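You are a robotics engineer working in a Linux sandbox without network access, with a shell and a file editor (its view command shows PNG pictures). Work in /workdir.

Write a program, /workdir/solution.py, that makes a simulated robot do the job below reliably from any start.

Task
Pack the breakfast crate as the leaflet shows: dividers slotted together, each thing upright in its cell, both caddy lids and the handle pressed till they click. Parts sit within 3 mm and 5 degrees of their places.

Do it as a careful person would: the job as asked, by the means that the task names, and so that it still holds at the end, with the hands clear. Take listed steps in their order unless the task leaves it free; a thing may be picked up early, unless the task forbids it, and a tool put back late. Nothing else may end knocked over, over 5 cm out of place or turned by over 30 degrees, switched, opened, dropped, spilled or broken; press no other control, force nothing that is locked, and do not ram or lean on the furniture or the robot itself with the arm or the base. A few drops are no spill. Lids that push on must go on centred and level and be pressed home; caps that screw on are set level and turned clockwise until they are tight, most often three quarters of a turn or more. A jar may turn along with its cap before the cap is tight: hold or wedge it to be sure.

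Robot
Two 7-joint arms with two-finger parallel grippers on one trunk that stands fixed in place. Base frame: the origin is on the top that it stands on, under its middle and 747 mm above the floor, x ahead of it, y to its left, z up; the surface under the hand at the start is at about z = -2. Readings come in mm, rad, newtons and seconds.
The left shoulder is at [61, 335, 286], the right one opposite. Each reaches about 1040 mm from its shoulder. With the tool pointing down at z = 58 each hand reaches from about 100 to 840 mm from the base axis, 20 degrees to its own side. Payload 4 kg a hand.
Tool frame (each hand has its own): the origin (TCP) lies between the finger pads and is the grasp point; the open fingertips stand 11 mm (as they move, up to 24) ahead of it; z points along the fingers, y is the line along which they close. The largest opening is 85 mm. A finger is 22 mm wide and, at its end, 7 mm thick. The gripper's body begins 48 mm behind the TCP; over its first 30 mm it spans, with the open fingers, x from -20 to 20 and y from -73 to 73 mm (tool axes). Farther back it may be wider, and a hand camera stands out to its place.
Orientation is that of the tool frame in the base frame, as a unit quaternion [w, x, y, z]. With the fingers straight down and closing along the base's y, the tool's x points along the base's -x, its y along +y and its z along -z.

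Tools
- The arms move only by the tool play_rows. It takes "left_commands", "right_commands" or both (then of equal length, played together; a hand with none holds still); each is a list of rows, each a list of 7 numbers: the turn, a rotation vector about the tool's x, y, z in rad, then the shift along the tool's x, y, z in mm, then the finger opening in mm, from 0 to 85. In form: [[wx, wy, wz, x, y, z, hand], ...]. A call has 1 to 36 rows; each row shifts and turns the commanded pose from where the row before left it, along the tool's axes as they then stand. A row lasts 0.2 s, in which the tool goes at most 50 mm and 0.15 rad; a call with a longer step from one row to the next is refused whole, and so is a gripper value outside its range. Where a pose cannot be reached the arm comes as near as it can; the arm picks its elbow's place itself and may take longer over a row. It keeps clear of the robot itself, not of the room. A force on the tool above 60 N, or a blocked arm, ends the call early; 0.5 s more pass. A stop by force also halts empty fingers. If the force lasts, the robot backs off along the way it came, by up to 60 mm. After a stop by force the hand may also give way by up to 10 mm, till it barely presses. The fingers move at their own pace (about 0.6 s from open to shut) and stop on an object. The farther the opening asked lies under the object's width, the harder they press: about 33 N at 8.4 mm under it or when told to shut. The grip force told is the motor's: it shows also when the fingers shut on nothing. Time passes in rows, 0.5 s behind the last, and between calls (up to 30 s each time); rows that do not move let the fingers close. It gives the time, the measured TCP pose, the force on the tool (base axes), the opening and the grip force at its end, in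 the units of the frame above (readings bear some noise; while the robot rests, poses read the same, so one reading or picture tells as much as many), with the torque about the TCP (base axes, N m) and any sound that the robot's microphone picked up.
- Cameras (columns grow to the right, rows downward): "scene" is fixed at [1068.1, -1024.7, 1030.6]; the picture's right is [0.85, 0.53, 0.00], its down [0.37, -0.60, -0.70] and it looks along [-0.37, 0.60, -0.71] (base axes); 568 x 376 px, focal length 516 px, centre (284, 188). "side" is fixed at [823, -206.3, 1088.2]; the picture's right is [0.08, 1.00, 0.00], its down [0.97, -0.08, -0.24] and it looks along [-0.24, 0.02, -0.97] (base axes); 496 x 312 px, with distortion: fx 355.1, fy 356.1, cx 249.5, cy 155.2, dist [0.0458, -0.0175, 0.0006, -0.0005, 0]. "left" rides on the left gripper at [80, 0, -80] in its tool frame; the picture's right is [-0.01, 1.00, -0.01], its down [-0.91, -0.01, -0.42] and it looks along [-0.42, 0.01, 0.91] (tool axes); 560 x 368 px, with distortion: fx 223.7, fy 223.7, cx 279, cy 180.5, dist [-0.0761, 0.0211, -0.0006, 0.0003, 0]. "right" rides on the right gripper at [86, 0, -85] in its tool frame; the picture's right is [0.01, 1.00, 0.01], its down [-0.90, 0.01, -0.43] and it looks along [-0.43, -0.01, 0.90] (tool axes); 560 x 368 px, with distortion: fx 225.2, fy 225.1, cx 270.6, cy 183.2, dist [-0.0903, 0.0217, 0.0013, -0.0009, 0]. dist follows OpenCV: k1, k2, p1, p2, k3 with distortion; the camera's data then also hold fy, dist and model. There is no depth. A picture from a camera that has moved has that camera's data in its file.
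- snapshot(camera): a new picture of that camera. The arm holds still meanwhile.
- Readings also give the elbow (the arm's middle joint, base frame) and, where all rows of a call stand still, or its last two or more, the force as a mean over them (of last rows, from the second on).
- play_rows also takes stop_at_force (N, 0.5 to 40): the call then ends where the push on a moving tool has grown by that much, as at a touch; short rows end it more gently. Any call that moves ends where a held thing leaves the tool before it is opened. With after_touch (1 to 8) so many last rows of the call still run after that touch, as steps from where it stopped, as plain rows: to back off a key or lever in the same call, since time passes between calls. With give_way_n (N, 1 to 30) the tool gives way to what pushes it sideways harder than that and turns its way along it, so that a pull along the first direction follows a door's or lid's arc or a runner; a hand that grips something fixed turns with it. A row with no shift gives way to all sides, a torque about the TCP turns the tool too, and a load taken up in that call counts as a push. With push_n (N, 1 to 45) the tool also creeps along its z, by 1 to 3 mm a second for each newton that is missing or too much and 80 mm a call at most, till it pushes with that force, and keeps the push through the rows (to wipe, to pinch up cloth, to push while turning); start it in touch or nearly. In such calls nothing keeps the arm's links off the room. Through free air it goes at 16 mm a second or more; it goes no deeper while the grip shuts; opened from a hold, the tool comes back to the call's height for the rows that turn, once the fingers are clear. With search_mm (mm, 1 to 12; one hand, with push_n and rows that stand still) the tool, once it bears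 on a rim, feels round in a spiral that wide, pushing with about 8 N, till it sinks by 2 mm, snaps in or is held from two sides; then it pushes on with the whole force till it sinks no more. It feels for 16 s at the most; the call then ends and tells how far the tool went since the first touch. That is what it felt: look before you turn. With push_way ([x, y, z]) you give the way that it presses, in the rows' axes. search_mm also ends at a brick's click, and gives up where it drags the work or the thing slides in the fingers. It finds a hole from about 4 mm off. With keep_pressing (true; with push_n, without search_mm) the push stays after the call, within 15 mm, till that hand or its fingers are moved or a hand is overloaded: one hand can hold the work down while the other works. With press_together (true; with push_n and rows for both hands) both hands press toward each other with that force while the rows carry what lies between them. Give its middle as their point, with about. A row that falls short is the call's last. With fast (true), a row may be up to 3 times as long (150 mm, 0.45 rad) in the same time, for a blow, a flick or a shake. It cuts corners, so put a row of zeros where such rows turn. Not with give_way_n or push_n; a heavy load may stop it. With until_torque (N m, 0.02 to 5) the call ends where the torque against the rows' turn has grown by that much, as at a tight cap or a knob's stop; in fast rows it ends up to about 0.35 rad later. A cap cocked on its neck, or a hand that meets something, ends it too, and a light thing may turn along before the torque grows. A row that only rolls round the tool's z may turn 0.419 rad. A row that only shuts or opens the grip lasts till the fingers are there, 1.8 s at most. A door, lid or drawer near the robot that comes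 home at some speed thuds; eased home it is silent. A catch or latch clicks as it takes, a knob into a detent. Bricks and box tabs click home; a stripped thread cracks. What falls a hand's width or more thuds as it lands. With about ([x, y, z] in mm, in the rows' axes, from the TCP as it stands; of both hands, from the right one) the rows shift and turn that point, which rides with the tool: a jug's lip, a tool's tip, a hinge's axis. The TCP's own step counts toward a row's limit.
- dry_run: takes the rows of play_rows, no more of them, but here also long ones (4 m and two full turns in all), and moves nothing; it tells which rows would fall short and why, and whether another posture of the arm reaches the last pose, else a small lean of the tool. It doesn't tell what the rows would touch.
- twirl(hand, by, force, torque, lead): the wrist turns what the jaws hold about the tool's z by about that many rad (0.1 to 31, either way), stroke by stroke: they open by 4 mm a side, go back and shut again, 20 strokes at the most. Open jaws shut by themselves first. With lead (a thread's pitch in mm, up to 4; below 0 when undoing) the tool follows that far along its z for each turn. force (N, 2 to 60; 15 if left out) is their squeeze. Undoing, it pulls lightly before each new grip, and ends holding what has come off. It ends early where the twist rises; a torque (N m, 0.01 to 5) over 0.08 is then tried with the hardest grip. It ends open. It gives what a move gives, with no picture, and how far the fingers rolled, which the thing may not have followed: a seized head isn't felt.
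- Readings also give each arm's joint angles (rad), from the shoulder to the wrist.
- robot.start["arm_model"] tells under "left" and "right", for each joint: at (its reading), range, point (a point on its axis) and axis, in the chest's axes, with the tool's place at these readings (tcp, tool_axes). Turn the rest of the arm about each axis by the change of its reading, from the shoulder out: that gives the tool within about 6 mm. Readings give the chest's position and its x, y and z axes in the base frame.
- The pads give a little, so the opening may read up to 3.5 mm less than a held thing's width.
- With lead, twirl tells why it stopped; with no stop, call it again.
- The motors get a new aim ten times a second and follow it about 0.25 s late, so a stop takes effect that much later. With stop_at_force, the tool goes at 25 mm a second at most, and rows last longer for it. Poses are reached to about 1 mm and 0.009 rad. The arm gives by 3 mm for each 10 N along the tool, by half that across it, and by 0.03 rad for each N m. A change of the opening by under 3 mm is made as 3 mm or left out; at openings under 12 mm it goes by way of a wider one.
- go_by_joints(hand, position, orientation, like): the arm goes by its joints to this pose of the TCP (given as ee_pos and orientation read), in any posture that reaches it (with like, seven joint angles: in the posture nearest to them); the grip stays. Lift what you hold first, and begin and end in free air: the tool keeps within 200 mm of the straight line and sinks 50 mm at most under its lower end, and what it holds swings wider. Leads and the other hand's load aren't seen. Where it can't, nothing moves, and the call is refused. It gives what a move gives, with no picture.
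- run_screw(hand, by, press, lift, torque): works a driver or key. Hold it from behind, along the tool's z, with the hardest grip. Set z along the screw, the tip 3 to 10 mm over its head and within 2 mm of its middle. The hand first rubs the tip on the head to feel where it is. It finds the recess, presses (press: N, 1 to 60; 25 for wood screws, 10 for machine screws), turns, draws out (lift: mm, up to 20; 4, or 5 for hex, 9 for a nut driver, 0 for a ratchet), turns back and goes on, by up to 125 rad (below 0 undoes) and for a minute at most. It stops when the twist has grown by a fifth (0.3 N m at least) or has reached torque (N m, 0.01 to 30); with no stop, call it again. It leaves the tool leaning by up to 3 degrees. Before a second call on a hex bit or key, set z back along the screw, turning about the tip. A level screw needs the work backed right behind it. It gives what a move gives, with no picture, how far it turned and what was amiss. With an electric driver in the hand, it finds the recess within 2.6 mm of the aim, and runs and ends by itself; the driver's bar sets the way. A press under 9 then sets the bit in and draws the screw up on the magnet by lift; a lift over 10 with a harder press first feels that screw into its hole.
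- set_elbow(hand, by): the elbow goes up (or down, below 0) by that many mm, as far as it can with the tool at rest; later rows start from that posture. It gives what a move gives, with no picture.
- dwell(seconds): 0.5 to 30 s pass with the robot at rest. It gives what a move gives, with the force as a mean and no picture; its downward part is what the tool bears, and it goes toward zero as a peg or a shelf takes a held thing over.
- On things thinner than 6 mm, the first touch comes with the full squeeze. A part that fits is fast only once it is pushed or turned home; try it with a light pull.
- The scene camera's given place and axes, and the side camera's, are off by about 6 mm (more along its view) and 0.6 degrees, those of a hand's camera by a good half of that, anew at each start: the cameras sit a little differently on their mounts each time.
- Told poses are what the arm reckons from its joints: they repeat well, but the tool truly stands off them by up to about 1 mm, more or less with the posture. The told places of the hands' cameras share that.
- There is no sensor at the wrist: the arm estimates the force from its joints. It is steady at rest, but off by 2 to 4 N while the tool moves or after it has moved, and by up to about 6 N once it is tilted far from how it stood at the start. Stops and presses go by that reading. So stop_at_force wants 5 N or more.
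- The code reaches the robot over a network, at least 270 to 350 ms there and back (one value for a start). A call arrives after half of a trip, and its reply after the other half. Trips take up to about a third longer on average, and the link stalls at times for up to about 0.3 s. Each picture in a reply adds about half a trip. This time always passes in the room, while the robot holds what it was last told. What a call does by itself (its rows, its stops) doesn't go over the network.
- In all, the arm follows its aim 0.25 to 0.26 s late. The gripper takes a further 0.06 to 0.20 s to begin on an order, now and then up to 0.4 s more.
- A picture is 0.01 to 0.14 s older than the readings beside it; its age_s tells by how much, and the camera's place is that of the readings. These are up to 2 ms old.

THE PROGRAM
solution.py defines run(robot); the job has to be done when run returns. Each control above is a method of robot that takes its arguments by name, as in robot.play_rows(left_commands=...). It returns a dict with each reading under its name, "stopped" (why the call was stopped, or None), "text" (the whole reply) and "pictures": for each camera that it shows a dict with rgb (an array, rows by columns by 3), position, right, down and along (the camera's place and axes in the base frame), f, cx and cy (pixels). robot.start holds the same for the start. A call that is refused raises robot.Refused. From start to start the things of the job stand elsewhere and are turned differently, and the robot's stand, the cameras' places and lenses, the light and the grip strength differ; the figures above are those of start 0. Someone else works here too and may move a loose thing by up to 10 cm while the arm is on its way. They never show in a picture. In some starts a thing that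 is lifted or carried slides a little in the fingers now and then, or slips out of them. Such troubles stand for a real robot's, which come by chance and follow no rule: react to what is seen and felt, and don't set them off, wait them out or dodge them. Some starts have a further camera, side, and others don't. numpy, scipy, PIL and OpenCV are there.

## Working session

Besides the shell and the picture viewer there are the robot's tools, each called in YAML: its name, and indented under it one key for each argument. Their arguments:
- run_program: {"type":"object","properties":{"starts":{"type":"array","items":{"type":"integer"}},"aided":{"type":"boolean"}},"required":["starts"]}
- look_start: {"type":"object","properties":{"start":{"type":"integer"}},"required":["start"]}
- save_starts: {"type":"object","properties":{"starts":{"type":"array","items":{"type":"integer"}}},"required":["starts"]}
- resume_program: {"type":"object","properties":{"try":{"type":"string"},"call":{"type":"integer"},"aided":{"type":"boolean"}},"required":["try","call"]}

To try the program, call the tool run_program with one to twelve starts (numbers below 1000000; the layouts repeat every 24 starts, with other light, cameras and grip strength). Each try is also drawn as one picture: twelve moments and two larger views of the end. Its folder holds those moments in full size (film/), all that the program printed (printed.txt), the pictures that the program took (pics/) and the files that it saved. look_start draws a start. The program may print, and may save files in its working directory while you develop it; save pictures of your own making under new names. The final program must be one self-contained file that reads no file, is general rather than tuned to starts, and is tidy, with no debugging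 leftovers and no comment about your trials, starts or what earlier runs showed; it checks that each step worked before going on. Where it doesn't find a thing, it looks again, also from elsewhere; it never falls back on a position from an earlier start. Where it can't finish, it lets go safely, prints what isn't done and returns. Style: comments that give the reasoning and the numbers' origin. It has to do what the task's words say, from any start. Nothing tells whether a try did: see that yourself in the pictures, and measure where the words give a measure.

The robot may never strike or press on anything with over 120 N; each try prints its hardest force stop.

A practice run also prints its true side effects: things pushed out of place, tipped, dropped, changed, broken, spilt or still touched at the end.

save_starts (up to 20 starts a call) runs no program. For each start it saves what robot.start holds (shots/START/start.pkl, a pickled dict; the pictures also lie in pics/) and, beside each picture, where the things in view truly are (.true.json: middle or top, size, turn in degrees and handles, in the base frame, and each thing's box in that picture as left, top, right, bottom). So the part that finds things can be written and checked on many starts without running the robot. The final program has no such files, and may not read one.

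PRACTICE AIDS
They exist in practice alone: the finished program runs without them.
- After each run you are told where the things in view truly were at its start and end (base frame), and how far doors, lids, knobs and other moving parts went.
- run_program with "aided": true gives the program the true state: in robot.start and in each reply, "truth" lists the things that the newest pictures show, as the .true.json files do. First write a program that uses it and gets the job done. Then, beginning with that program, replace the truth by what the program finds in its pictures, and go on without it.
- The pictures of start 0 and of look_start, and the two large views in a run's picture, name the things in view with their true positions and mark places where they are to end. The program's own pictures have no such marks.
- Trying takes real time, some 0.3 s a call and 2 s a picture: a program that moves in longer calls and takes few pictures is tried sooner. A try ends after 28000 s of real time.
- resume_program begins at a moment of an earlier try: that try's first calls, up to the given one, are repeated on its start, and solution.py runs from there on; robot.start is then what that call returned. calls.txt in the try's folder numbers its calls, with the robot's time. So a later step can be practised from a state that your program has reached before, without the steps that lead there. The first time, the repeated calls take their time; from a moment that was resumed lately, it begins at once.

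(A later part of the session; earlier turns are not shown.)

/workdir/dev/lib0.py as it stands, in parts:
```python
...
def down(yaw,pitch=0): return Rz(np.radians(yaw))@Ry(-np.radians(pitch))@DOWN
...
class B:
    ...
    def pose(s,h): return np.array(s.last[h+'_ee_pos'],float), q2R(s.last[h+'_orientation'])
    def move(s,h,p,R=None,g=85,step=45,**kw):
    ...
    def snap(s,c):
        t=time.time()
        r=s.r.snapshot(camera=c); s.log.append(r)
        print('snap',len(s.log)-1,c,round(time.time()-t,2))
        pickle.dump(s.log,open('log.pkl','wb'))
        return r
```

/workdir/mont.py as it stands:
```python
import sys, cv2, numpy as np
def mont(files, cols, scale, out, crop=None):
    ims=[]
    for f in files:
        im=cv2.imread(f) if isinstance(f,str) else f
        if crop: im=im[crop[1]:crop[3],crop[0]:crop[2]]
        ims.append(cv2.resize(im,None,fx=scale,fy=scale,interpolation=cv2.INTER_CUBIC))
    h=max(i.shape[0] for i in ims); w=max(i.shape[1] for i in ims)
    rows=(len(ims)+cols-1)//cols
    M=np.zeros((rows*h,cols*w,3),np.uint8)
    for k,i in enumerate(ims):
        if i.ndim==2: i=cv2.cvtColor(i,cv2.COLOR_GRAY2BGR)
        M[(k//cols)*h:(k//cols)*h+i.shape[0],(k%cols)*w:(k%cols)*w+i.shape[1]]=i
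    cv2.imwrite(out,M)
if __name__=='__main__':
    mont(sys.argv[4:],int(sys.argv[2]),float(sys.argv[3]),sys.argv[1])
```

```bash
cd /workdir; ls runs/003_start0 runs/003_start0/pics | head -40; cut -c1-260 runs/003_start0/printed.txt | grep -v "^left_\|^right_\|^chest" | head -90; grep -o "'name': '[a-z ]*'" runs/003_start0/printed.txt | sort | uniq -c; head -5 runs/003_start0/calls.txt | cut -c1-300
```

```text
runs/003_start0:
calls.txt
film
film.png
log.pkl
pics
printed.txt
solution.py

runs/003_start0/pics:
000_left.json
000_left.png
000_right.json
000_right.png
000_scene.json
000_scene.png
000_side.json
000_side.png
008_right.json
008_right.png
010_right.json
010_right.png
013_right.json
013_right.png
015_right.json
015_right.png
018_right.json
018_right.png
020_right.json
020_right.png
023_right.json
023_right.png
025_right.json
025_right.png
029_right.json
029_right.png
033_left.json
033_left.png
036_left.json
036_left.png
[{'name': 'long divider', 'centre': [570.0, 157.0, 29.0], 'size': [236.0, 4.0, 44.0], 'yaw': -10.0, 'tilt': 0, 'foot_top_z': [7.0, 51.0]}, {'name': 'long divider', 'centre': [576.0, 191.0, 29.0], 'size': [236.0, 4.0, 44.0], 'yaw': -10.0, 'tilt': 0, 'foot_top_z
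move right [ 450. -400.  300.] err [0.2 0.  0. ] [-0.08 -0.24  0.08] None [] 1.91 12 3.1 [0.244, 0.234, 0.539, 1.642, -0.124, 1.297, -1.253] [-0.3, -1.0, 0.6]
clock: 3.1
right joints allow a turn about the tool's z of: [2.793, -4.538]
dict_keys(['stopped', 'text', 'clock', 'left_ee_pos', 'left_orientation', 'left_ft_force', 'left_wrist_torque', 'left_gripper_width', 'left_grip_force', 'left_joint angles', 'left_elbow', 'right_ee_pos', 'right_orientation', 'right_ft_force', 'right_wrist_torq
move right [ 450. -350.  300.] err [-0.5 -0.1  0.2] [ 0.02  0.23 -0.33] None [] 1.77 10 6.1 [0.169, 0.213, 0.281, 1.646, -0.061, 1.295, -0.058] [0.9, -1.9, 0.9]
move left [540. 250. 300.] err [ 0.6 -0.1 -0.2] [-0.08 -0.24 -0.16] None [] 2.11 12 9.3 [0.063, 0.442, -0.157, 1.319, 0.068, 1.382, 1.353] [-0.8, -3.0, 2.1]
move left [540. 250. 300.] err [-0.4 -0.4 -0.4] [0.03 0.34 0.36] None [] 1.65 10 12.1 [0.244, 0.438, 0.127, 1.318, -0.054, 1.395, 0.051] [0.3, -1.2, 1.5]
move right [ 340. -170.  230.] err [-0.4  0.2  0. ] [ 0.1  -0.06 -0.14] None [] 1.24 5 14.1 [0.433, 0.394, 0.155, 1.728, -0.25, 1.428, -0.367] [0.7, -1.4, 0.1]
snap 0 right 0.98
taken dict_keys(['stopped', 'text', 'taken', 'truth', 'pictures']) [{'name': 'long divider', 'centre': [570.0, 157.0, 29.0], 'size': [236.0, 4.0, 44.0], 'yaw': -10.0, 'tilt': 0, 'foot_top_z': [7.0, 51.0]}, {'name': 'long divider', 'centre': [576.0, 191.0, 29.0
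move right [ 270. -190.  230.] err [-0.1 -0.6  0.1] [ 0.2  -0.44  0.06] None [] 0.81 2 15.9 [0.379, 0.363, 0.141, 1.874, -0.281, 1.478, -0.293] [-2.8, -0.8, 2.5]
snap 1 right 0.68
move right [290. -30. 230.] err [ 0.6 -0.9 -1.1] [-0.26  0.18 -0.02] None [] 1.43 4 18.7 [0.611, 0.546, 0.044, 1.573, -0.421, 1.513, -0.613] [-1.3, 0.7, 1.8]
snap 2 right 0.83
move right [340. -30. 140.] err [-1.   1.   0.4] [0.26 0.   0.31] None [] 1.45 3 21.4 [0.597, 0.693, 0.058, 1.571, -0.389, 1.311, -0.531] [-1.7, -3.0, 1.7]
snap 3 right 0.61
move right [ 320. -190.  140.] err [-0.1  0.  -0.3] [-0.27  0.16 -0.37] None [] 1.45 4 24.2 [0.367, 0.553, 0.147, 1.873, -0.288, 1.23, -0.237] [-2.5, 0.9, 0.8]
snap 4 right 0.69
move right [ 490. -120.  140.] err [-0.3 -0.3  0.2] [ 0.11 -0.01  0.02] None [] 1.59 5 27.3 [0.592, 0.572, 0.216, 1.656, -0.148, 0.927, -0.494] [0.1, -0.6, 1.3]
snap 5 right 0.61
[{'name': 'long divider', 'centre': [570.0, 157.0, 29.0], 'size': [236.0, 4.0, 44.0], 'yaw': -10.0, 'tilt': 0, 'foot_top_z': [7.0, 51.0]}, {'name': 'long divider', 'centre': [576.0, 191.0, 29.0], 'size': [236.0, 4.0, 44.0], 'yaw': -10.0, 'tilt': 0, 'foot_top_z
move right [ 450. -170.   90.] err [0.8 1.  0.8] [-0.06 -0.02  0.09] None [] 1.26 2 29.9 [0.7, 0.508, 0.321, 2.053, -0.12, 0.461, -0.497] [0.5, -1.3, 0.1]
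snap 6 right 0.67
move right [490. -60.  90.] err [-0.3 -0.2 -1. ] [-0.01 -0.16  0.02] None [] 2.05 12 33.8 [0.965, 0.78, 0.682, 1.613, -0.572, 0.958, -1.831] [-0.2, -0.1, 1.8]
snap 7 right 0.6
[{'name': 'long divider', 'centre': [570.0, 157.0, 29.0], 'size': [236.0, 4.0, 44.0], 'yaw': -10.0, 'tilt': 0, 'foot_top_z': [7.0, 51.0]}, {'name': 'long divider', 'centre': [576.0, 191.0, 29.0], 'size': [236.0, 4.0, 44.0], 'yaw': -10.0, 'tilt': 0, 'foot_top_z
move right [ 490. -150.  200.] err [ 0.6 -0.8  1. ] [ 0.15 -0.18  0.1 ] None [] 1.06 4 36.0 [0.894, 0.546, 0.78, 1.625, -0.415, 1.141, -1.756] [0.1, -0.5, 1.7]
move right [ 630. -260.  130.] err [-0.8  1.4 -0.3] [0.11 0.34 0.  ] None [] 2.18 10 39.6 [0.59, 0.948, 0.998, 1.297, -0.787, 1.307, -2.737] [-1.0, 0.7, 0.8]
snap 8 right 0.66
[{'name': 'long divider', 'centre': [570.0, 157.0, 29.0], 'size': [236.0, 4.0, 44.0], 'yaw': -10.0, 'tilt': 0, 'foot_top_z': [7.0, 51.0]}, {'name': 'long divider', 'centre': [576.0, 191.0, 29.0], 'size': [236.0, 4.0, 44.0], 'yaw': -10.0, 'tilt': 0, 'foot_top_z
move right [ 450. -400.  300.] err [-1.3 -0.2 -0.8] [-0.34  0.    0.  ] None [] 1.45 7 42.5 [0.73, 0.41, 1.304, 1.658, -0.398, 1.382, -2.512] [-1.8, -0.2, 3.4]
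move left [560. 120. 160.] err [ 0.1 -0.6  0.1] [ 0.1  -0.12  0.24] None [] 1.19 5 44.4 [0.463, 0.674, 0.117, 1.375, -0.079, 1.094, -0.166] [1.4, -0.5, 1.8]
snap 9 left 0.61
[{'name': 'long divider', 'centre': [570.0, 157.0, 29.0], 'size': [236.0, 4.0, 44.0], 'yaw': -10.0, 'tilt': 0, 'foot_top_z': [7.0, 51.0]}, {'name': 'long divider', 'centre': [576.0, 191.0, 29.0], 'size': [236.0, 4.0, 44.0], 'yaw': -10.0, 'tilt': 0, 'foot_top_z
move left [560.  60. 120.] err [-0.2  0.9  0.3] [ 0.    0.   -0.55] None [] 1.87 12 48.1 [0.339, 0.801, -0.291, 1.307, 0.237, 1.068, 1.093] [0.9, -2.8, 2.1]
snap 10 left 0.67
move left [560.  20.  90.] err [ 0.  -0.2  0.8] [-0.14  0.18  0.3 ] None [] 1.05 4 50.3 [0.749, 1.093, -0.058, 0.876, 0.469, 1.51, 0.846] [-0.3, -0.2, -1.0]
snap 11 left 0.68
move left [560. 130. 100.] err [-0.6  0.5 -0.6] [ 0.03 -0.18 -0.3 ] None [] 0.98 3 52.3 [0.616, 0.904, -0.044, 1.276, 0.525, 1.264, 0.862] [0.2, -0.2, 0.6]
snap 12 left 0.59
[{'name': 'long divider', 'centre': [570.0, 157.0, 29.0], 'size': [236.0, 4.0, 44.0], 'yaw': -10.0, 'tilt': 0, 'foot_top_z': [7.0, 51.0]}, {'name': 'long divider', 'centre': [576.0, 191.0, 29.0], 'size': [236.0, 4.0, 44.0], 'yaw': -10.0, 'tilt': 0, 'foot_top_z
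move left [480. 200.  90.] err [ 0.1 -0.9  1.1] [ 0.13 -0.27  0.31] None [] 1.02 3 54.4 [0.552, 0.696, -0.038, 1.733, 0.525, 0.967, 0.796] [-0.8, 1.1, 0.8]
snap 13 left 0.69
move left [690. 150.  90.] err [ 0.  -0.1 -1.7] [ 0.14  0.56 -0.09] None [] 1.27 5 56.9 [0.449, 1.147, -0.059, 0.719, 0.471, 1.442, 1.169] [1.7, -0.3, 0.1]
snap 14 left 0.58
move left [690. -30.  70.] err [-0.2 -1.1  0.5] [ 0.   -0.34 -0.23] None [] 2.17 11 60.6 [0.482, 1.37, -0.457, 0.208, 0.45, 1.581, 2.573] [0.4, -1.5, 1.7]
snap 15 left 0.65
[{'name': 'long divider', 'centre': [570.0, 157.0, 29.0], 'size': [236.0, 4.0, 44.0], 'yaw': -10.0, 'tilt': 0, 'foot_top_z': [7.0, 51.0]}, {'name': 'long divider', 'centre': [576.0, 191.0, 29.0], 'size': [236.0, 4.0, 44.0], 'yaw': -10.0, 'tilt': 0, 'foot_top_z
move left [540. 100. 300.] err [ 0.7  0.8 -1. ] [-0.23  0.    0.34] None [] 2.11 7 64.3 [0.148, 0.616, -0.581, 1.121, 0.319, 1.489, 2.47] [-0.4, -1.4, 0.6]
snap 16 scene 0.54
snap 17 side 0.59
{'stopped': None, 'text': 'left hand would fall short: row 1 (row 1: joint 4 at its end (1 is at the shoulder); short by 661.0 mm and 0.0 rad; no clear posture reaches the last pose from here)', 'left hand would fall short': 'row 1 (row 1: joint 4 at its end (
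{'stopped': None, 'text': 'left hand would fall short: row 1 (row 1: joint 6, 7 at its end (1 is at the shoulder); short by 2.0 mm and 0.873 rad; another posture of the arm reaches the last pose)', 'left hand would fall short': 'row 1 (row 1: joint 6, 7 at its
{'stopped': None, 'text': 'every row is in reach', 'every row is in reach': '', 'truth': [{'name': 'long divider', 'centre': [570.0, 157.0, 29.0], 'size': [236.0, 4.0, 44.0], 'yaw': -10.0, 'tilt': 0, 'foot_top_z': [7.0, 51.0]}, {'name': 'long divider', 'centre
2
0.08607196807861328
0.12868165969848633
     11 'name': 'berry juice bottle'
     11 'name': 'biscuit tube'
     11 'name': 'coffee caddy'
     11 'name': 'jam jar'
     22 'name': 'long divider'
     11 'name': 'milk bottle'
     11 'name': 'muesli tube'
     11 'name': 'orange juice bottle'
     11 'name': 'pepper shaker'
     11 'name': 'salt shaker'
     33 'name': 'short divider'
     11 'name': 'tea caddy'
     11 'name': 'water bottle'
1 3.1 s play_rows
2 6.1 s play_rows
3 9.3 s play_rows
4 12.1 s play_rows
5 14.1 s play_rows
```

```bash
cd /workdir; cat > dev/show.py <<'EOF'
import sys,pickle,cv2
sys.path.insert(0,'/workdir')
from mont import mont
L=pickle.load(open(sys.argv[1]+'/log.pkl','rb'))
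ims=[list(L[int(i)]['pictures'].values())[0]['rgb'][...,::-1].copy() for i in sys.argv[5:]]
mont(ims,int(sys.argv[3]),float(sys.argv[4]),sys.argv[2])
EOF
python3 dev/show.py runs/003_start0 v/a.png 2 1.7 1 2 4 3; python3 dev/show.py runs/003_start0 v/b.png 2 1.7 5 6 7 9;  python3 dev/show.py runs/003_start0 v/c.png 2 1.7 11 12 13 14
```

```text
(no output)
```

View /workdir/v/a.png

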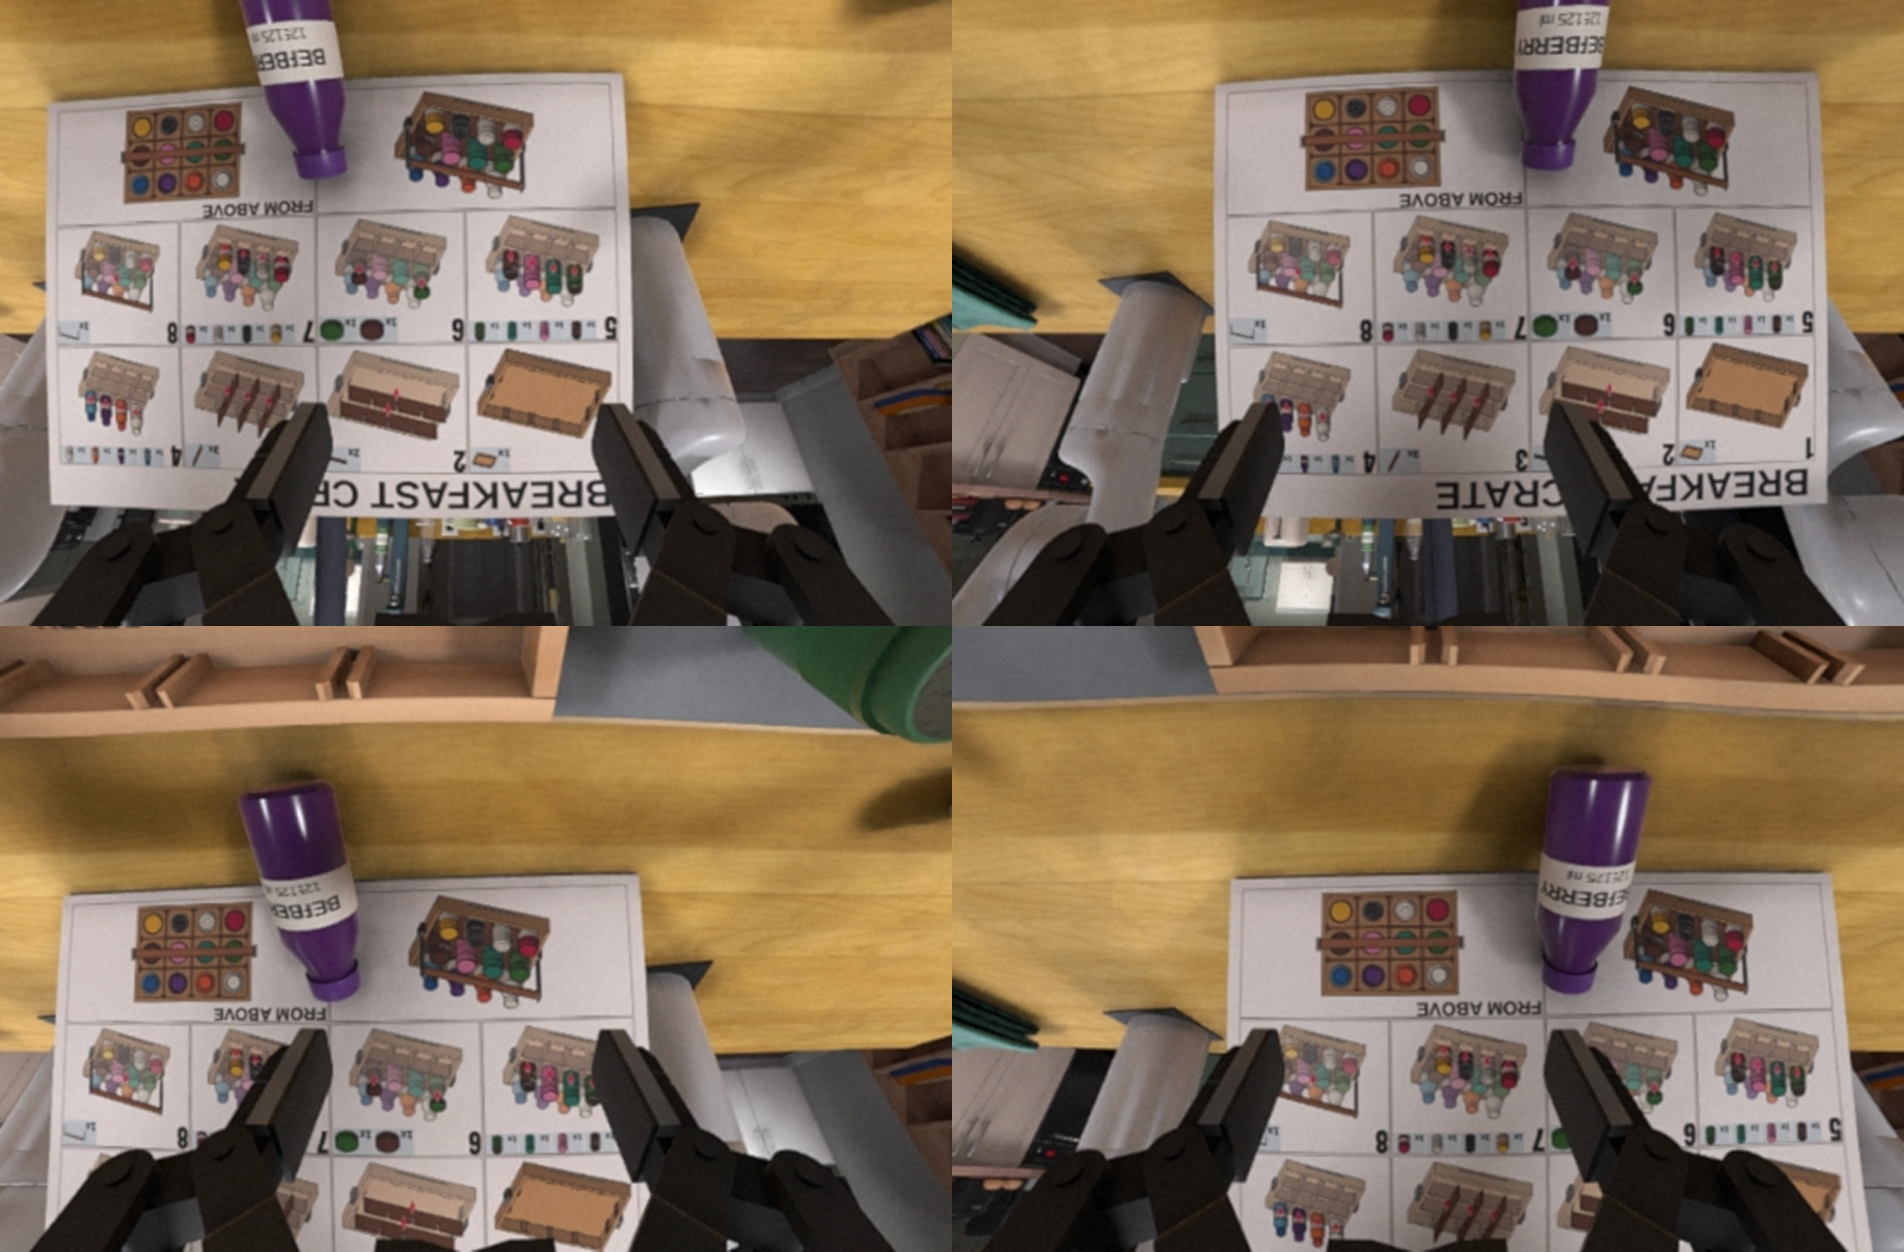

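View /workdir/v/b.png

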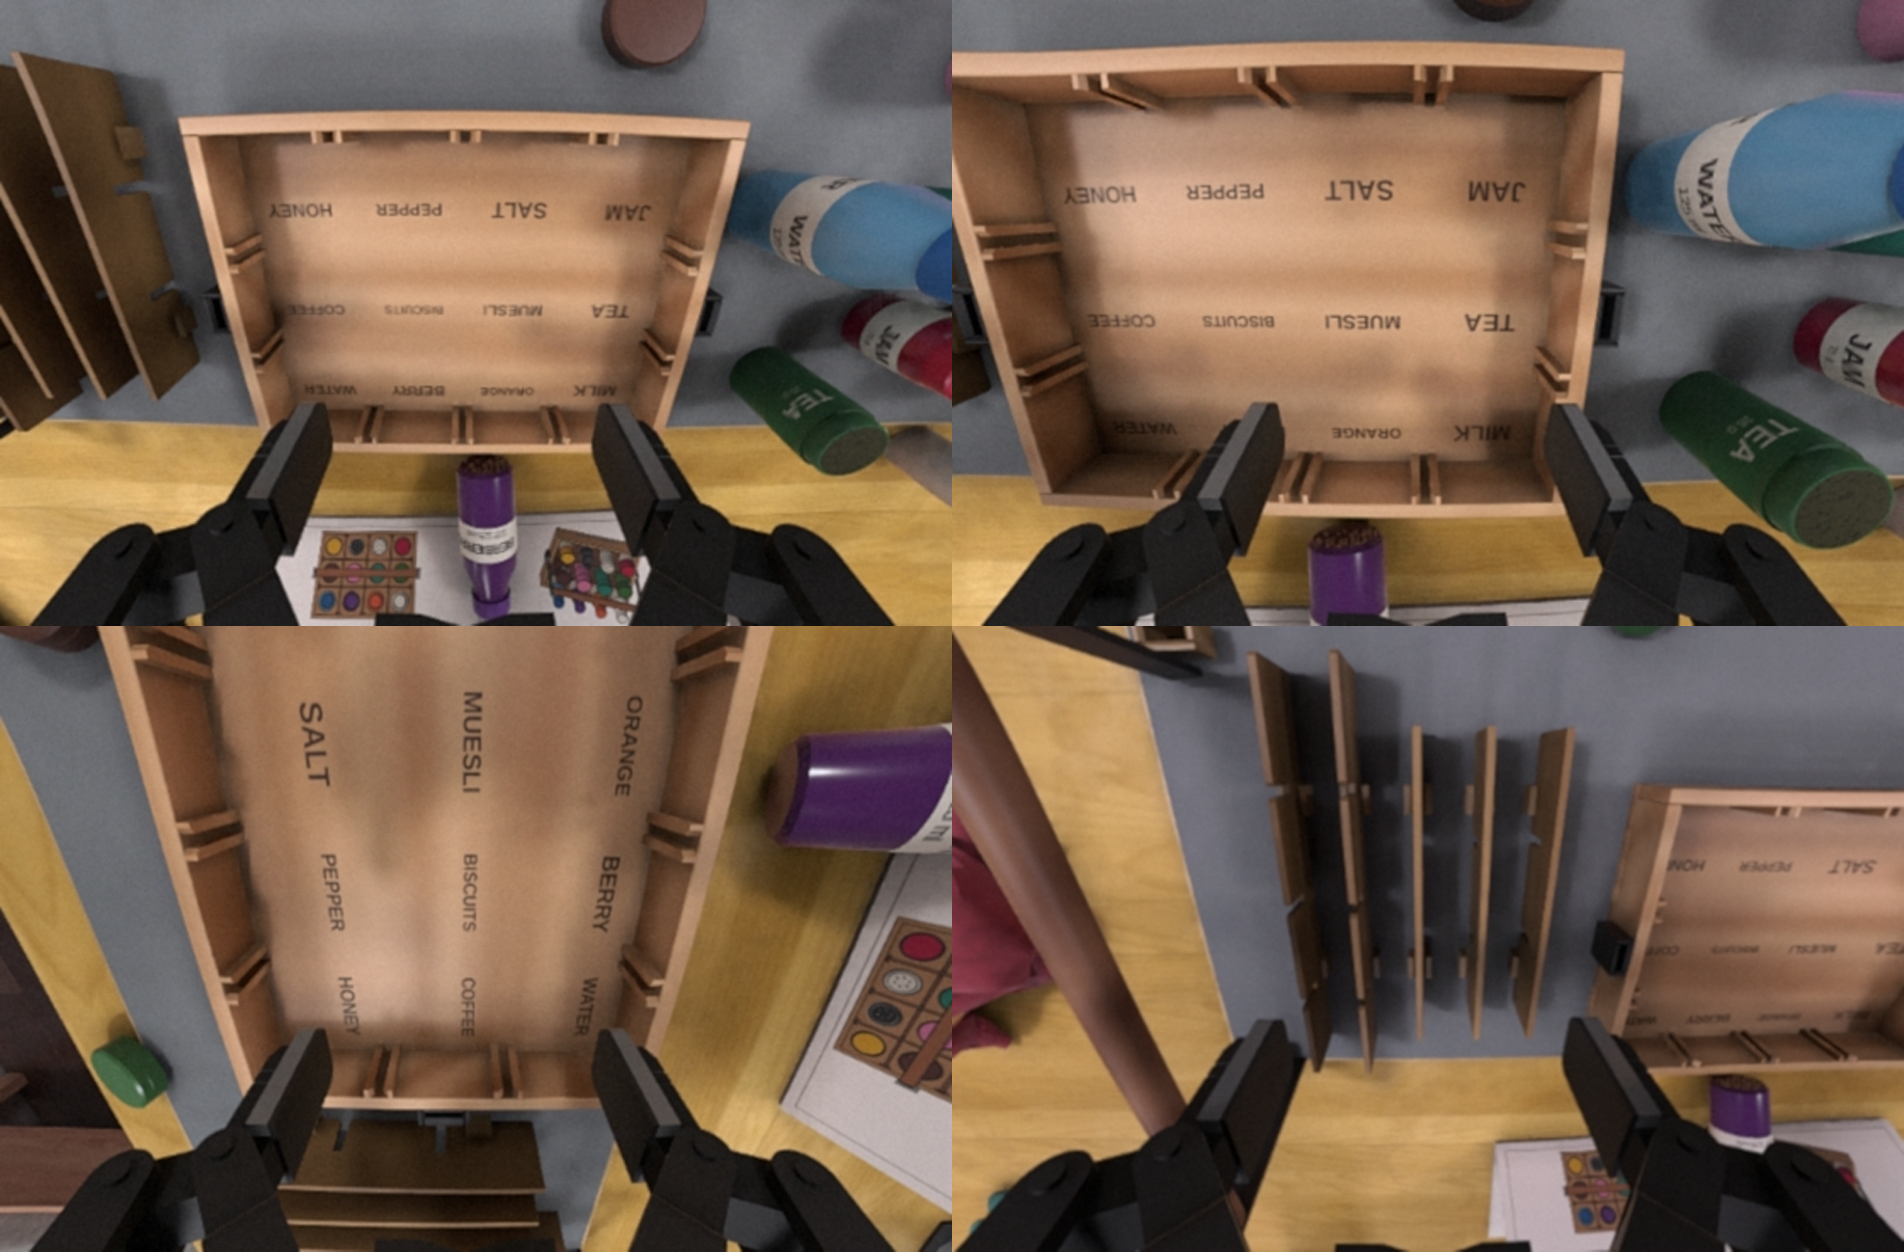

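View /workdir/v/c.png

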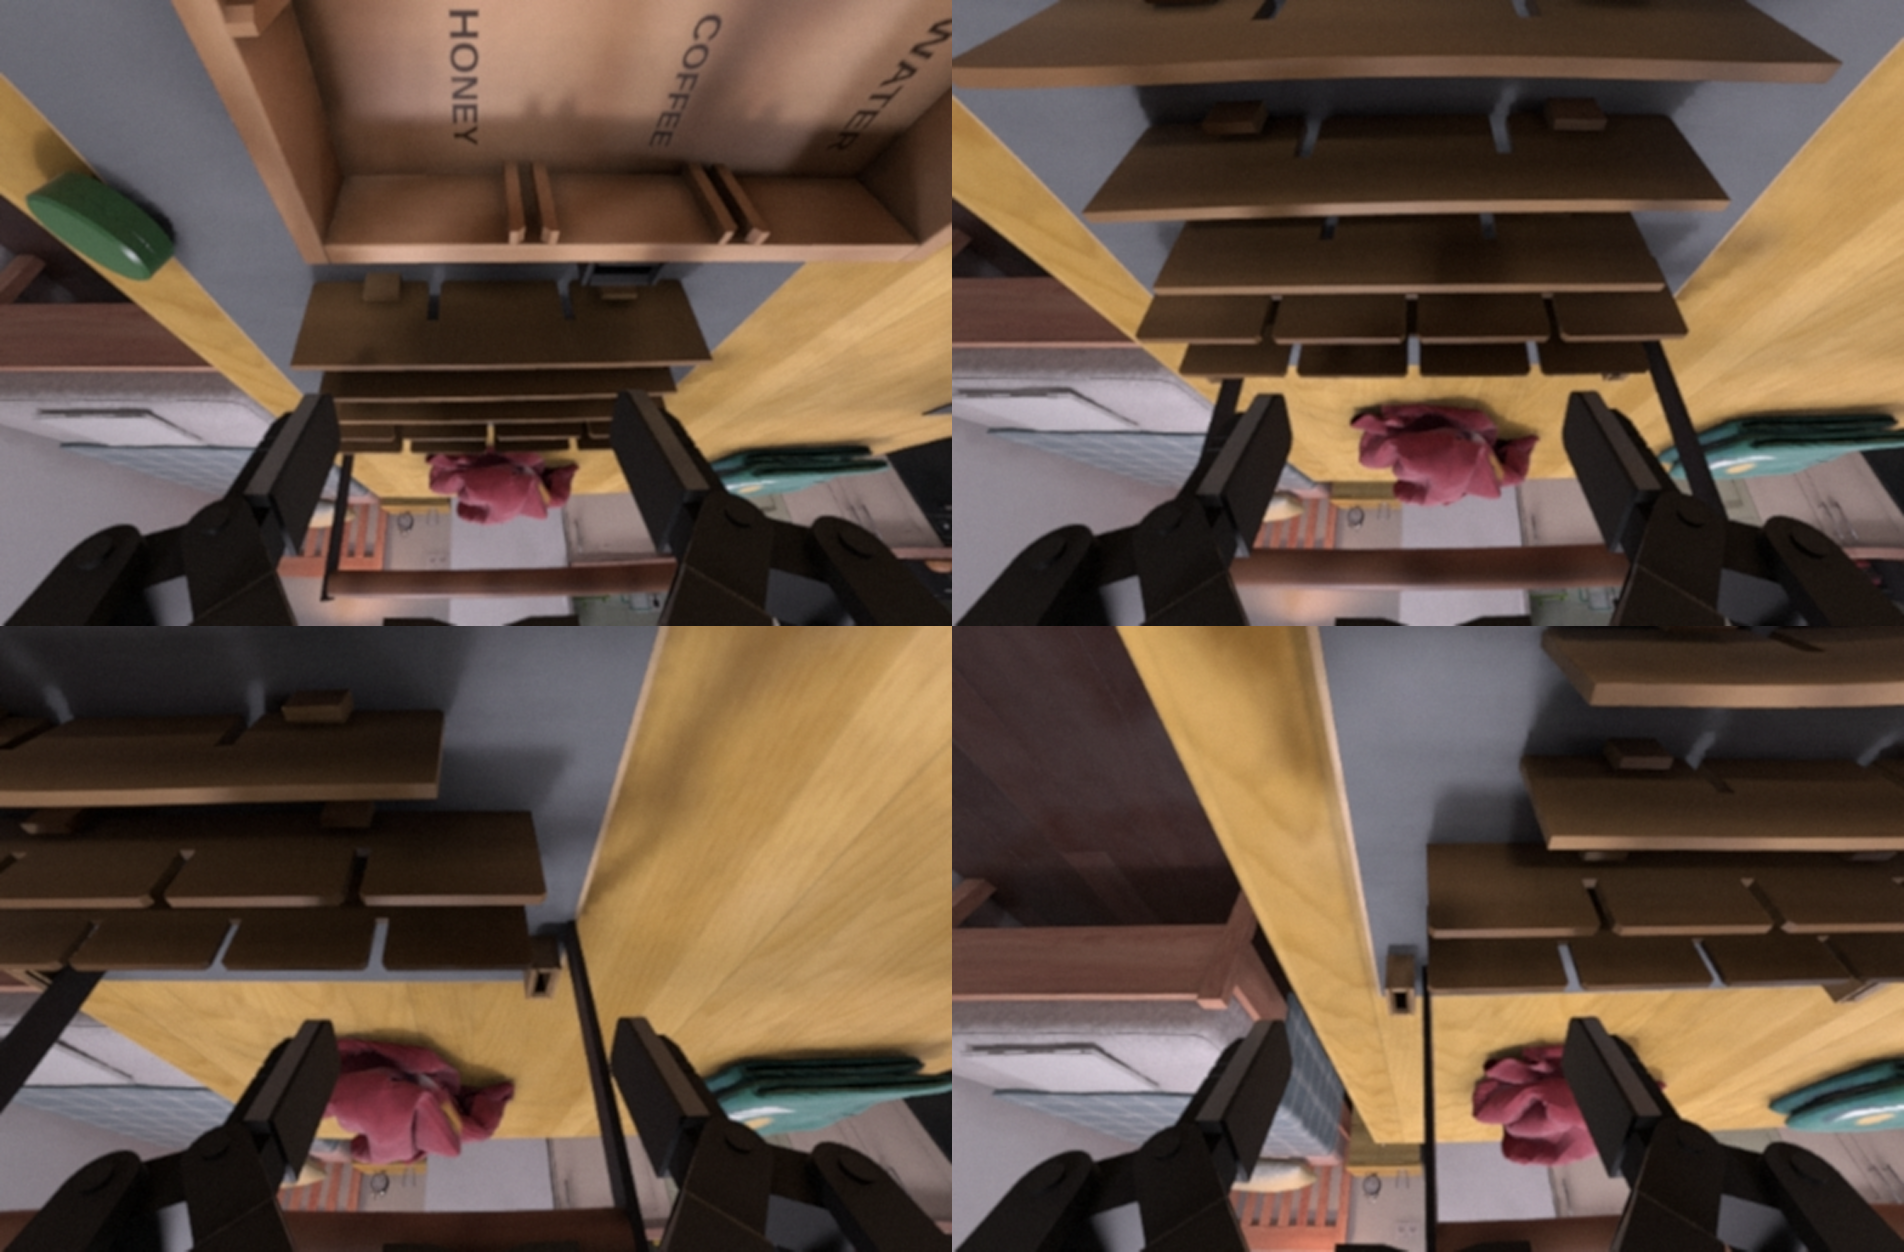

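```bash
cd /workdir; cat dev/lib0.py > solution.py; cat >> solution.py <<'EOF'
def run(robot):
    import os; print(os.getcwd(), os.path.exists('/workdir/dev/lib0.py'))
    b=B(robot)
    def st(tag,h='left'):
        p,R=b.pose(h); print(tag,p,np.degrees(Rot.from_matrix(R@down(170).T).as_rotvec()).round(2),b.last[h+'_ft_force'],b.last[h+'_wrist_torque'],b.last['clock'],b.last[h+'_gripper_width'],b.last[h+'_grip_force'])
    b.move('left',[540,200,300],down(85))
    b.move('left',[500,-100,200],down(170)); st('a')
    for k in range(2):
        b.last=robot.play_rows(left_commands=[[0,0,0,0,0,0,85]]); st('zero')
    b.last=robot.dwell(seconds=2); st('dwell'); print(b.last['text'])
    for k in range(5):
        b.last=robot.play_rows(left_commands=[[0,0,0,0.3,0,0,85]]); st('x.3')
    for k in range(5):
        b.last=robot.play_rows(left_commands=[[0,0,0,0,-0.5,0,85]]); st('y-.5')
    for k in range(4):
        b.last=robot.play_rows(left_commands=[[0,0,0.003,0,0,0,85]]); st('rz')
    for k in range(4):
        b.last=robot.play_rows(left_commands=[[0,0,0,0,0,5,85]]); st('z5')
    b.last=robot.play_rows(left_commands=[[0,0,0,0,0,5,85]]*6,stop_at_force=6); st('z30')
    for k in range(5):
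        b.move('left',[500,-100,150],down(170))
    b.snap('left')
    c=np.array([500,-110,45.])
    for yaw,pitch,d in [(170,-25,150),(170,10,150),(215,-10,150),(260,-25,170),(260,5,170),(170,-10,150),(125,-10,130),(80,-25,170),(80,10,170),(35,0,150),(0,-10,150)]:
        R=down(yaw,pitch); al=R@np.array([-.42,0,.91]); cam=c-al*(d+100)
        b.move('left',cam-R@np.array([80,0,-80]),R); b.snap('left')
    b.move('left',[560,150,250],down(80)); b.snap('left')
    b.move('left',[600,280,220],down(80,-10)); b.snap('left')
    b.move('left',[600,240,220],down(170,-15)); b.snap('left')
    b.move('left',[600,330,220],down(260,0)); b.snap('left')
    b.move('left',[600,400,120],down(260,30)); b.snap('left')
    b.move('left',[450,400,220],down(170,0))
    b.move('left',[400,400,80],down(170,-15)); b.snap('left')
    for g in (60,43,24,4):
        b.move('left',[400,400,80],down(170,-15),g=g); b.last=robot.play_rows(left_commands=[[0,0,0,0,0,0,g]]); st('g'); b.snap('left')
    b.move('left',[450,100,300],down(90,0),g=85)
    b.move('right',[450,-300,330],down(90,0))
    b.move('left',[450,100,300],down(180,0),g=85)
    b.move('right',[450,-40,400],down(90,65)); b.snap('right')
    for g in (55,24):
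        b.last=robot.play_rows(left_commands=[[0,0,0,0,0,0,g]]); b.snap('right')
    b.move('left',[450,100,300],down(90,0),g=55); b.snap('right')
EOF
```

```text
(no output)
```

run_program:
  starts: [0]

```text
start 0: the program ran to its end; ended at 125 s after 88 calls; force stops 0; side effects: none; picture: runs/004_start0/film.png
truly, at the start (base frame, mm): long divider middle [570.0, 157.0, 29.0], turned -10.0 degrees; long divider middle [576.0, 191.0, 29.0], turned -10.0 degrees; short divider middle [552.0, 54.0, 29.0], turned -10.0 degrees; short divider middle [558.0, 88.0, 29.0], turned 171.0 degrees; short divider middle [564.0, 122.0, 29.0], turned -10.0 degrees; milk bottle middle [365.0, -495.0, 64.0], turned -130.0 degrees; orange juice bottle middle [419.0, -554.0, 55.0], turned 150.0 degrees; berry juice bottle middle [298.0, -108.0, 41.0], turned -101.0 degrees; water bottle middle [510.0, -299.0, 64.0], turned -157.0 degrees; tea caddy middle [390.0, -318.0, 45.0], turned 125.0 degrees; muesli tube middle [488.0, -391.0, 53.0], turned 110.0 degrees; biscuit tube middle [570.0, -409.0, 53.0], turned -65.0 degrees; coffee caddy middle [634.0, -320.0, 45.0], turned 170.0 degrees; jam jar middle [420.0, -392.0, 39.0], turned 179.0 degrees; salt shaker middle [280.0, -476.0, 34.0], turned 83.0 degrees; pepper shaker middle [404.0, -452.0, 43.0], turned -162.0 degrees
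truly, at the end (base frame, mm): long divider middle [570.0, 157.0, 29.0], turned -10.0 degrees; long divider middle [576.0, 191.0, 29.0], turned -10.0 degrees; short divider middle [552.0, 54.0, 29.0], turned -10.0 degrees; short divider middle [558.0, 88.0, 29.0], turned 171.0 degrees; short divider middle [564.0, 122.0, 29.0], turned -10.0 degrees; milk bottle middle [365.0, -495.0, 64.0], turned -130.0 degrees; orange juice bottle middle [419.0, -554.0, 55.0], turned 150.0 degrees; berry juice bottle middle [298.0, -108.0, 41.0], turned -101.0 degrees; water bottle middle [510.0, -299.0, 64.0], turned -157.0 degrees; tea caddy middle [390.0, -318.0, 45.0], turned 125.0 degrees; muesli tube middle [488.0, -391.0, 53.0], turned 110.0 degrees; biscuit tube middle [570.0, -409.0, 53.0], turned -65.0 degrees; coffee caddy middle [634.0, -320.0, 45.0], turned 170.0 degrees; jam jar middle [420.0, -392.0, 39.0], turned 179.0 degrees; salt shaker middle [280.0, -476.0, 34.0], turned 83.0 degrees; pepper shaker middle [404.0, -452.0, 43.0], turned -162.0 degrees
.318, -0.93, 1.593, -0.735] [-0.1, -3.3, 0.6]
snap 15 left 0.64
move left [600. 400. 120.] err [-0.7 -0.8 -0.3] [-0.44  0.25  0.11] None [] 1.09 4 86.1 [0.065, 1.114, 1.061, 1.185, -1.178, 1.805, -0.476] [0.4, -2.1, 1.7]
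snap 16 left 0.73
move left [450. 400. 220.] err [ 0.1 -0.3 -0.5] [ 0.08 -0.35 -0.1 ] None [] 2.02 12 89.8 [0.613, 0.456, 1.126, 1.831, -0.454, 1.14, 0.845] [-0.1, -1.7, 2.5]
move left [400. 400.  80.] err [-0.3  0.   0.1] [0.08 0.46 0.05] None [] 1.19 4 91.8 [0.063, 0.422, 0.48, 2.389, -1.154, 0.349, 1.627] [0.6, -1.3, 3.1]
snap 17 left 0.72
move left [400. 400.  80.] err [-0.4  0.   0.1] [0.27 0.1  0.08] None [] 1.03 1 93.9 [0.052, 0.419, 0.464, 2.398, -1.183, 0.335, 1.658] [0.4, -1.5, 2.5]
g [399.6 400.   80.1] [ -2.32 -14.68   0.05] [0.4, -1.5, 2.6] [0.13, 0.13, 0.02] 94.9 60.3 0.0
snap 18 left 0.6
move left [400. 400.  80.] err [ 0.5  0.2 -0.2] [-0.1  -0.23  0.03] None [] 1.03 1 96.9 [0.033, 0.421, 0.454, 2.398, -1.203, 0.339, 1.682] [0.8, -2.0, 1.8]
g [400.6 400.3  79.9] [ -2.7  -15.     0.04] [0.8, -1.9, 1.7] [0.2, 0.27, 0.09] 97.9 43.3 0.0
snap 19 left 0.72
move left [400. 400.  80.] err [-0.3 -0.1 -0.1] [-0.1  -0.23  0.03] None [] 1.02 1 99.9 [0.033, 0.419, 0.45, 2.4, -1.206, 0.337, 1.684] [0.2, -0.7, 2.6]
g [399.6 399.9  79.8] [ -2.7  -15.     0.04] [0.2, -0.7, 2.7] [0.12, 0.14, 0.04] 101.0 24.4 0.2
snap 20 left 0.72
move left [400. 400.  80.] err [-0.4 -0.1 -0.2] [-0.1  -0.23  0.03] None [] 1.03 1 103.0 [0.033, 0.419, 0.45, 2.4, -1.206, 0.337, 1.686] [0.3, -0.7, 2.6]
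g [399.6 399.9  79.8] [ -2.7  -15.     0.04] [0.3, -0.7, 2.7] [0.12, 0.16, 0.04] 104.1 4.8 0.0
snap 21 left 0.72
move left [450. 100. 300.] err [ 1.4 -0.1 -0.5] [ 0.16  0.49 -0.16] None [] 2.25 11 107.8 [0.929, 0.393, 0.6, 1.447, -0.225, 1.379, 1.257] [-1.0, -1.6, 0.6]
move right [ 450. -300.  330.] err [ 0.4  0.2 -0.4] [ 0.08 -0.08  0.  ] None [] 1.98 12 111.1 [0.478, 0.202, 0.506, 1.578, -0.101, 1.384, -1.532] [-0.1, -1.6, 0.8]
move left [450. 100. 300.] err [ 0.7 -1.   1.1] [0.11 0.23 0.  ] None [] 2.28 12 114.4 [1.164, 0.475, 1.004, 1.456, -0.398, 1.433, -0.155] [0.5, -2.6, 1.0]
move right [450. -40. 400.] err [ 0.3 -0.4  0.2] [-0.18  0.    0.  ] None [] 1.89 9 117.2 [0.302, 0.29, 0.361, 1.82, -1.255, 1.442, -1.058] [-3.6, -0.3, 2.5]
snap 22 right 1.13
snap 23 right 0.71
snap 24 right 0.69
move left [450. 100. 300.] err [-0.3  0.4 -0.5] [-0.08 -0.41  0.  ] None [] 2.24 12 124.7 [0.955, 0.38, 0.625, 1.47, -0.223, 1.356, 1.251] [0.5, -1.7, 0.9]
snap 25 right 0.76
```

```bash
cd /workdir; head -32 runs/004_start0/printed.txt | cut -c1-120; python3 dev/show.py runs/004_start0 v/a.png 3 1.15 13 14 16 22 24 25 19 21 3
```

```text
/workdir/runs/004_start0 True
move left [540. 200. 300.] err [-0.3  0.6 -0.1] [-0.25 -0.07  0.06] None [] 1.7 11 2.9 [0.15, 0.468, -0.182, 1.278, 0.08
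move left [ 500. -100.  200.] err [-0.6 -1.3 -1.9] [ 0.48  0.19 -0.1 ] None [] 1.76 11 6.0 [0.824, 0.829, 0.115, 0.942, 
a [ 499.4 -101.3  198.1] [ 0.48  0.19 -0.1 ] [0.1, -1.1, 1.4] [0.01, 0.21, -0.1] 6.0 85.1 0.1
zero [ 499.4 -100.8  198.3] [ 0.36  0.2  -0.21] [0.0, -0.2, 1.4] [-0.16, 0.12, -0.16] 7.0 85.1 0.1
zero [ 499.5 -100.7  198.3] [ 0.36  0.2  -0.21] [0.1, -0.1, 1.3] [-0.16, 0.13, -0.15] 8.0 85.1 0.1
dwell [ 499.5 -100.8  198.3] [ 0.36  0.2  -0.21] [0.1, -0.2, 1.3] [-0.14, 0.12, -0.16] 10.8 85.1 0.1
clock: 10.8
left_ee_pos: [499.5, -100.8, 198.3]
left_orientation: [-0.003, 0.996, -0.089, -0.002]
left_ft_force: [0.1, -0.2, 1.3]
left_mean force: [0.1, -0.19, 1.33]
left_wrist_torque: [-0.14, 0.12, -0.16]
left_gripper_width: 85.1
left_grip_force: 0.1
left_joint angles: [0.82, 0.826, 0.113, 0.949, -0.084, 1.379, -0.548]
left_elbow: [274.9, 107.2, 571.0]
right_ee_pos: [471.6, -466.3, 285.3]
right_orientation: [0.0, -0.001, 1.0, 0.0]
right_ft_force: [0.2, -0.2, -0.3]
right_mean force: [0.21, -0.31, -0.2]
right_wrist_torque: [0.03, 0.02, -0.01]
right_gripper_width: 85.1
right_grip_force: 0.0
right_joint angles: [0.286, 0.396, 0.885, 1.566, -0.314, 1.328, -2.503]
right_elbow: [222.1, -290.0, 672.0]
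chest position: [0.0, -0.0, 285.8]
chest axes: [[1.0, 0.0, 0.0], [0.0, 1.0, 0.0], [0.0, 0.0, 1.0]]
x.3 [ 500.5 -100.4  198.6] [ 0.36  0.2  -0.21] [-0.3, -0.9, 1.8] [-0.05, 0.07, -0.14] 11.9 85.1 0.0
x.3 [ 500.5 -100.4  198.3] [ 0.36  0.2  -0.21] [-0.4, -1.0, 1.7] [-0.05, 0.07, -0.15] 13.0 85.1 0.0
x.3 [ 500.5 -100.5  198.4] [ 0.36  0.2  -0.21] [-0.4, -1.0, 1.7] [-0.05, 0.08, -0.15] 14.1 85.1 0.1
x.3 [ 501.  -101.1  198.4] [ 0.36  0.2  -0.21] [0.0, -0.8, 1.8] [-0.11, 0.14, -0.15] 15.1 85.1 0.0
```

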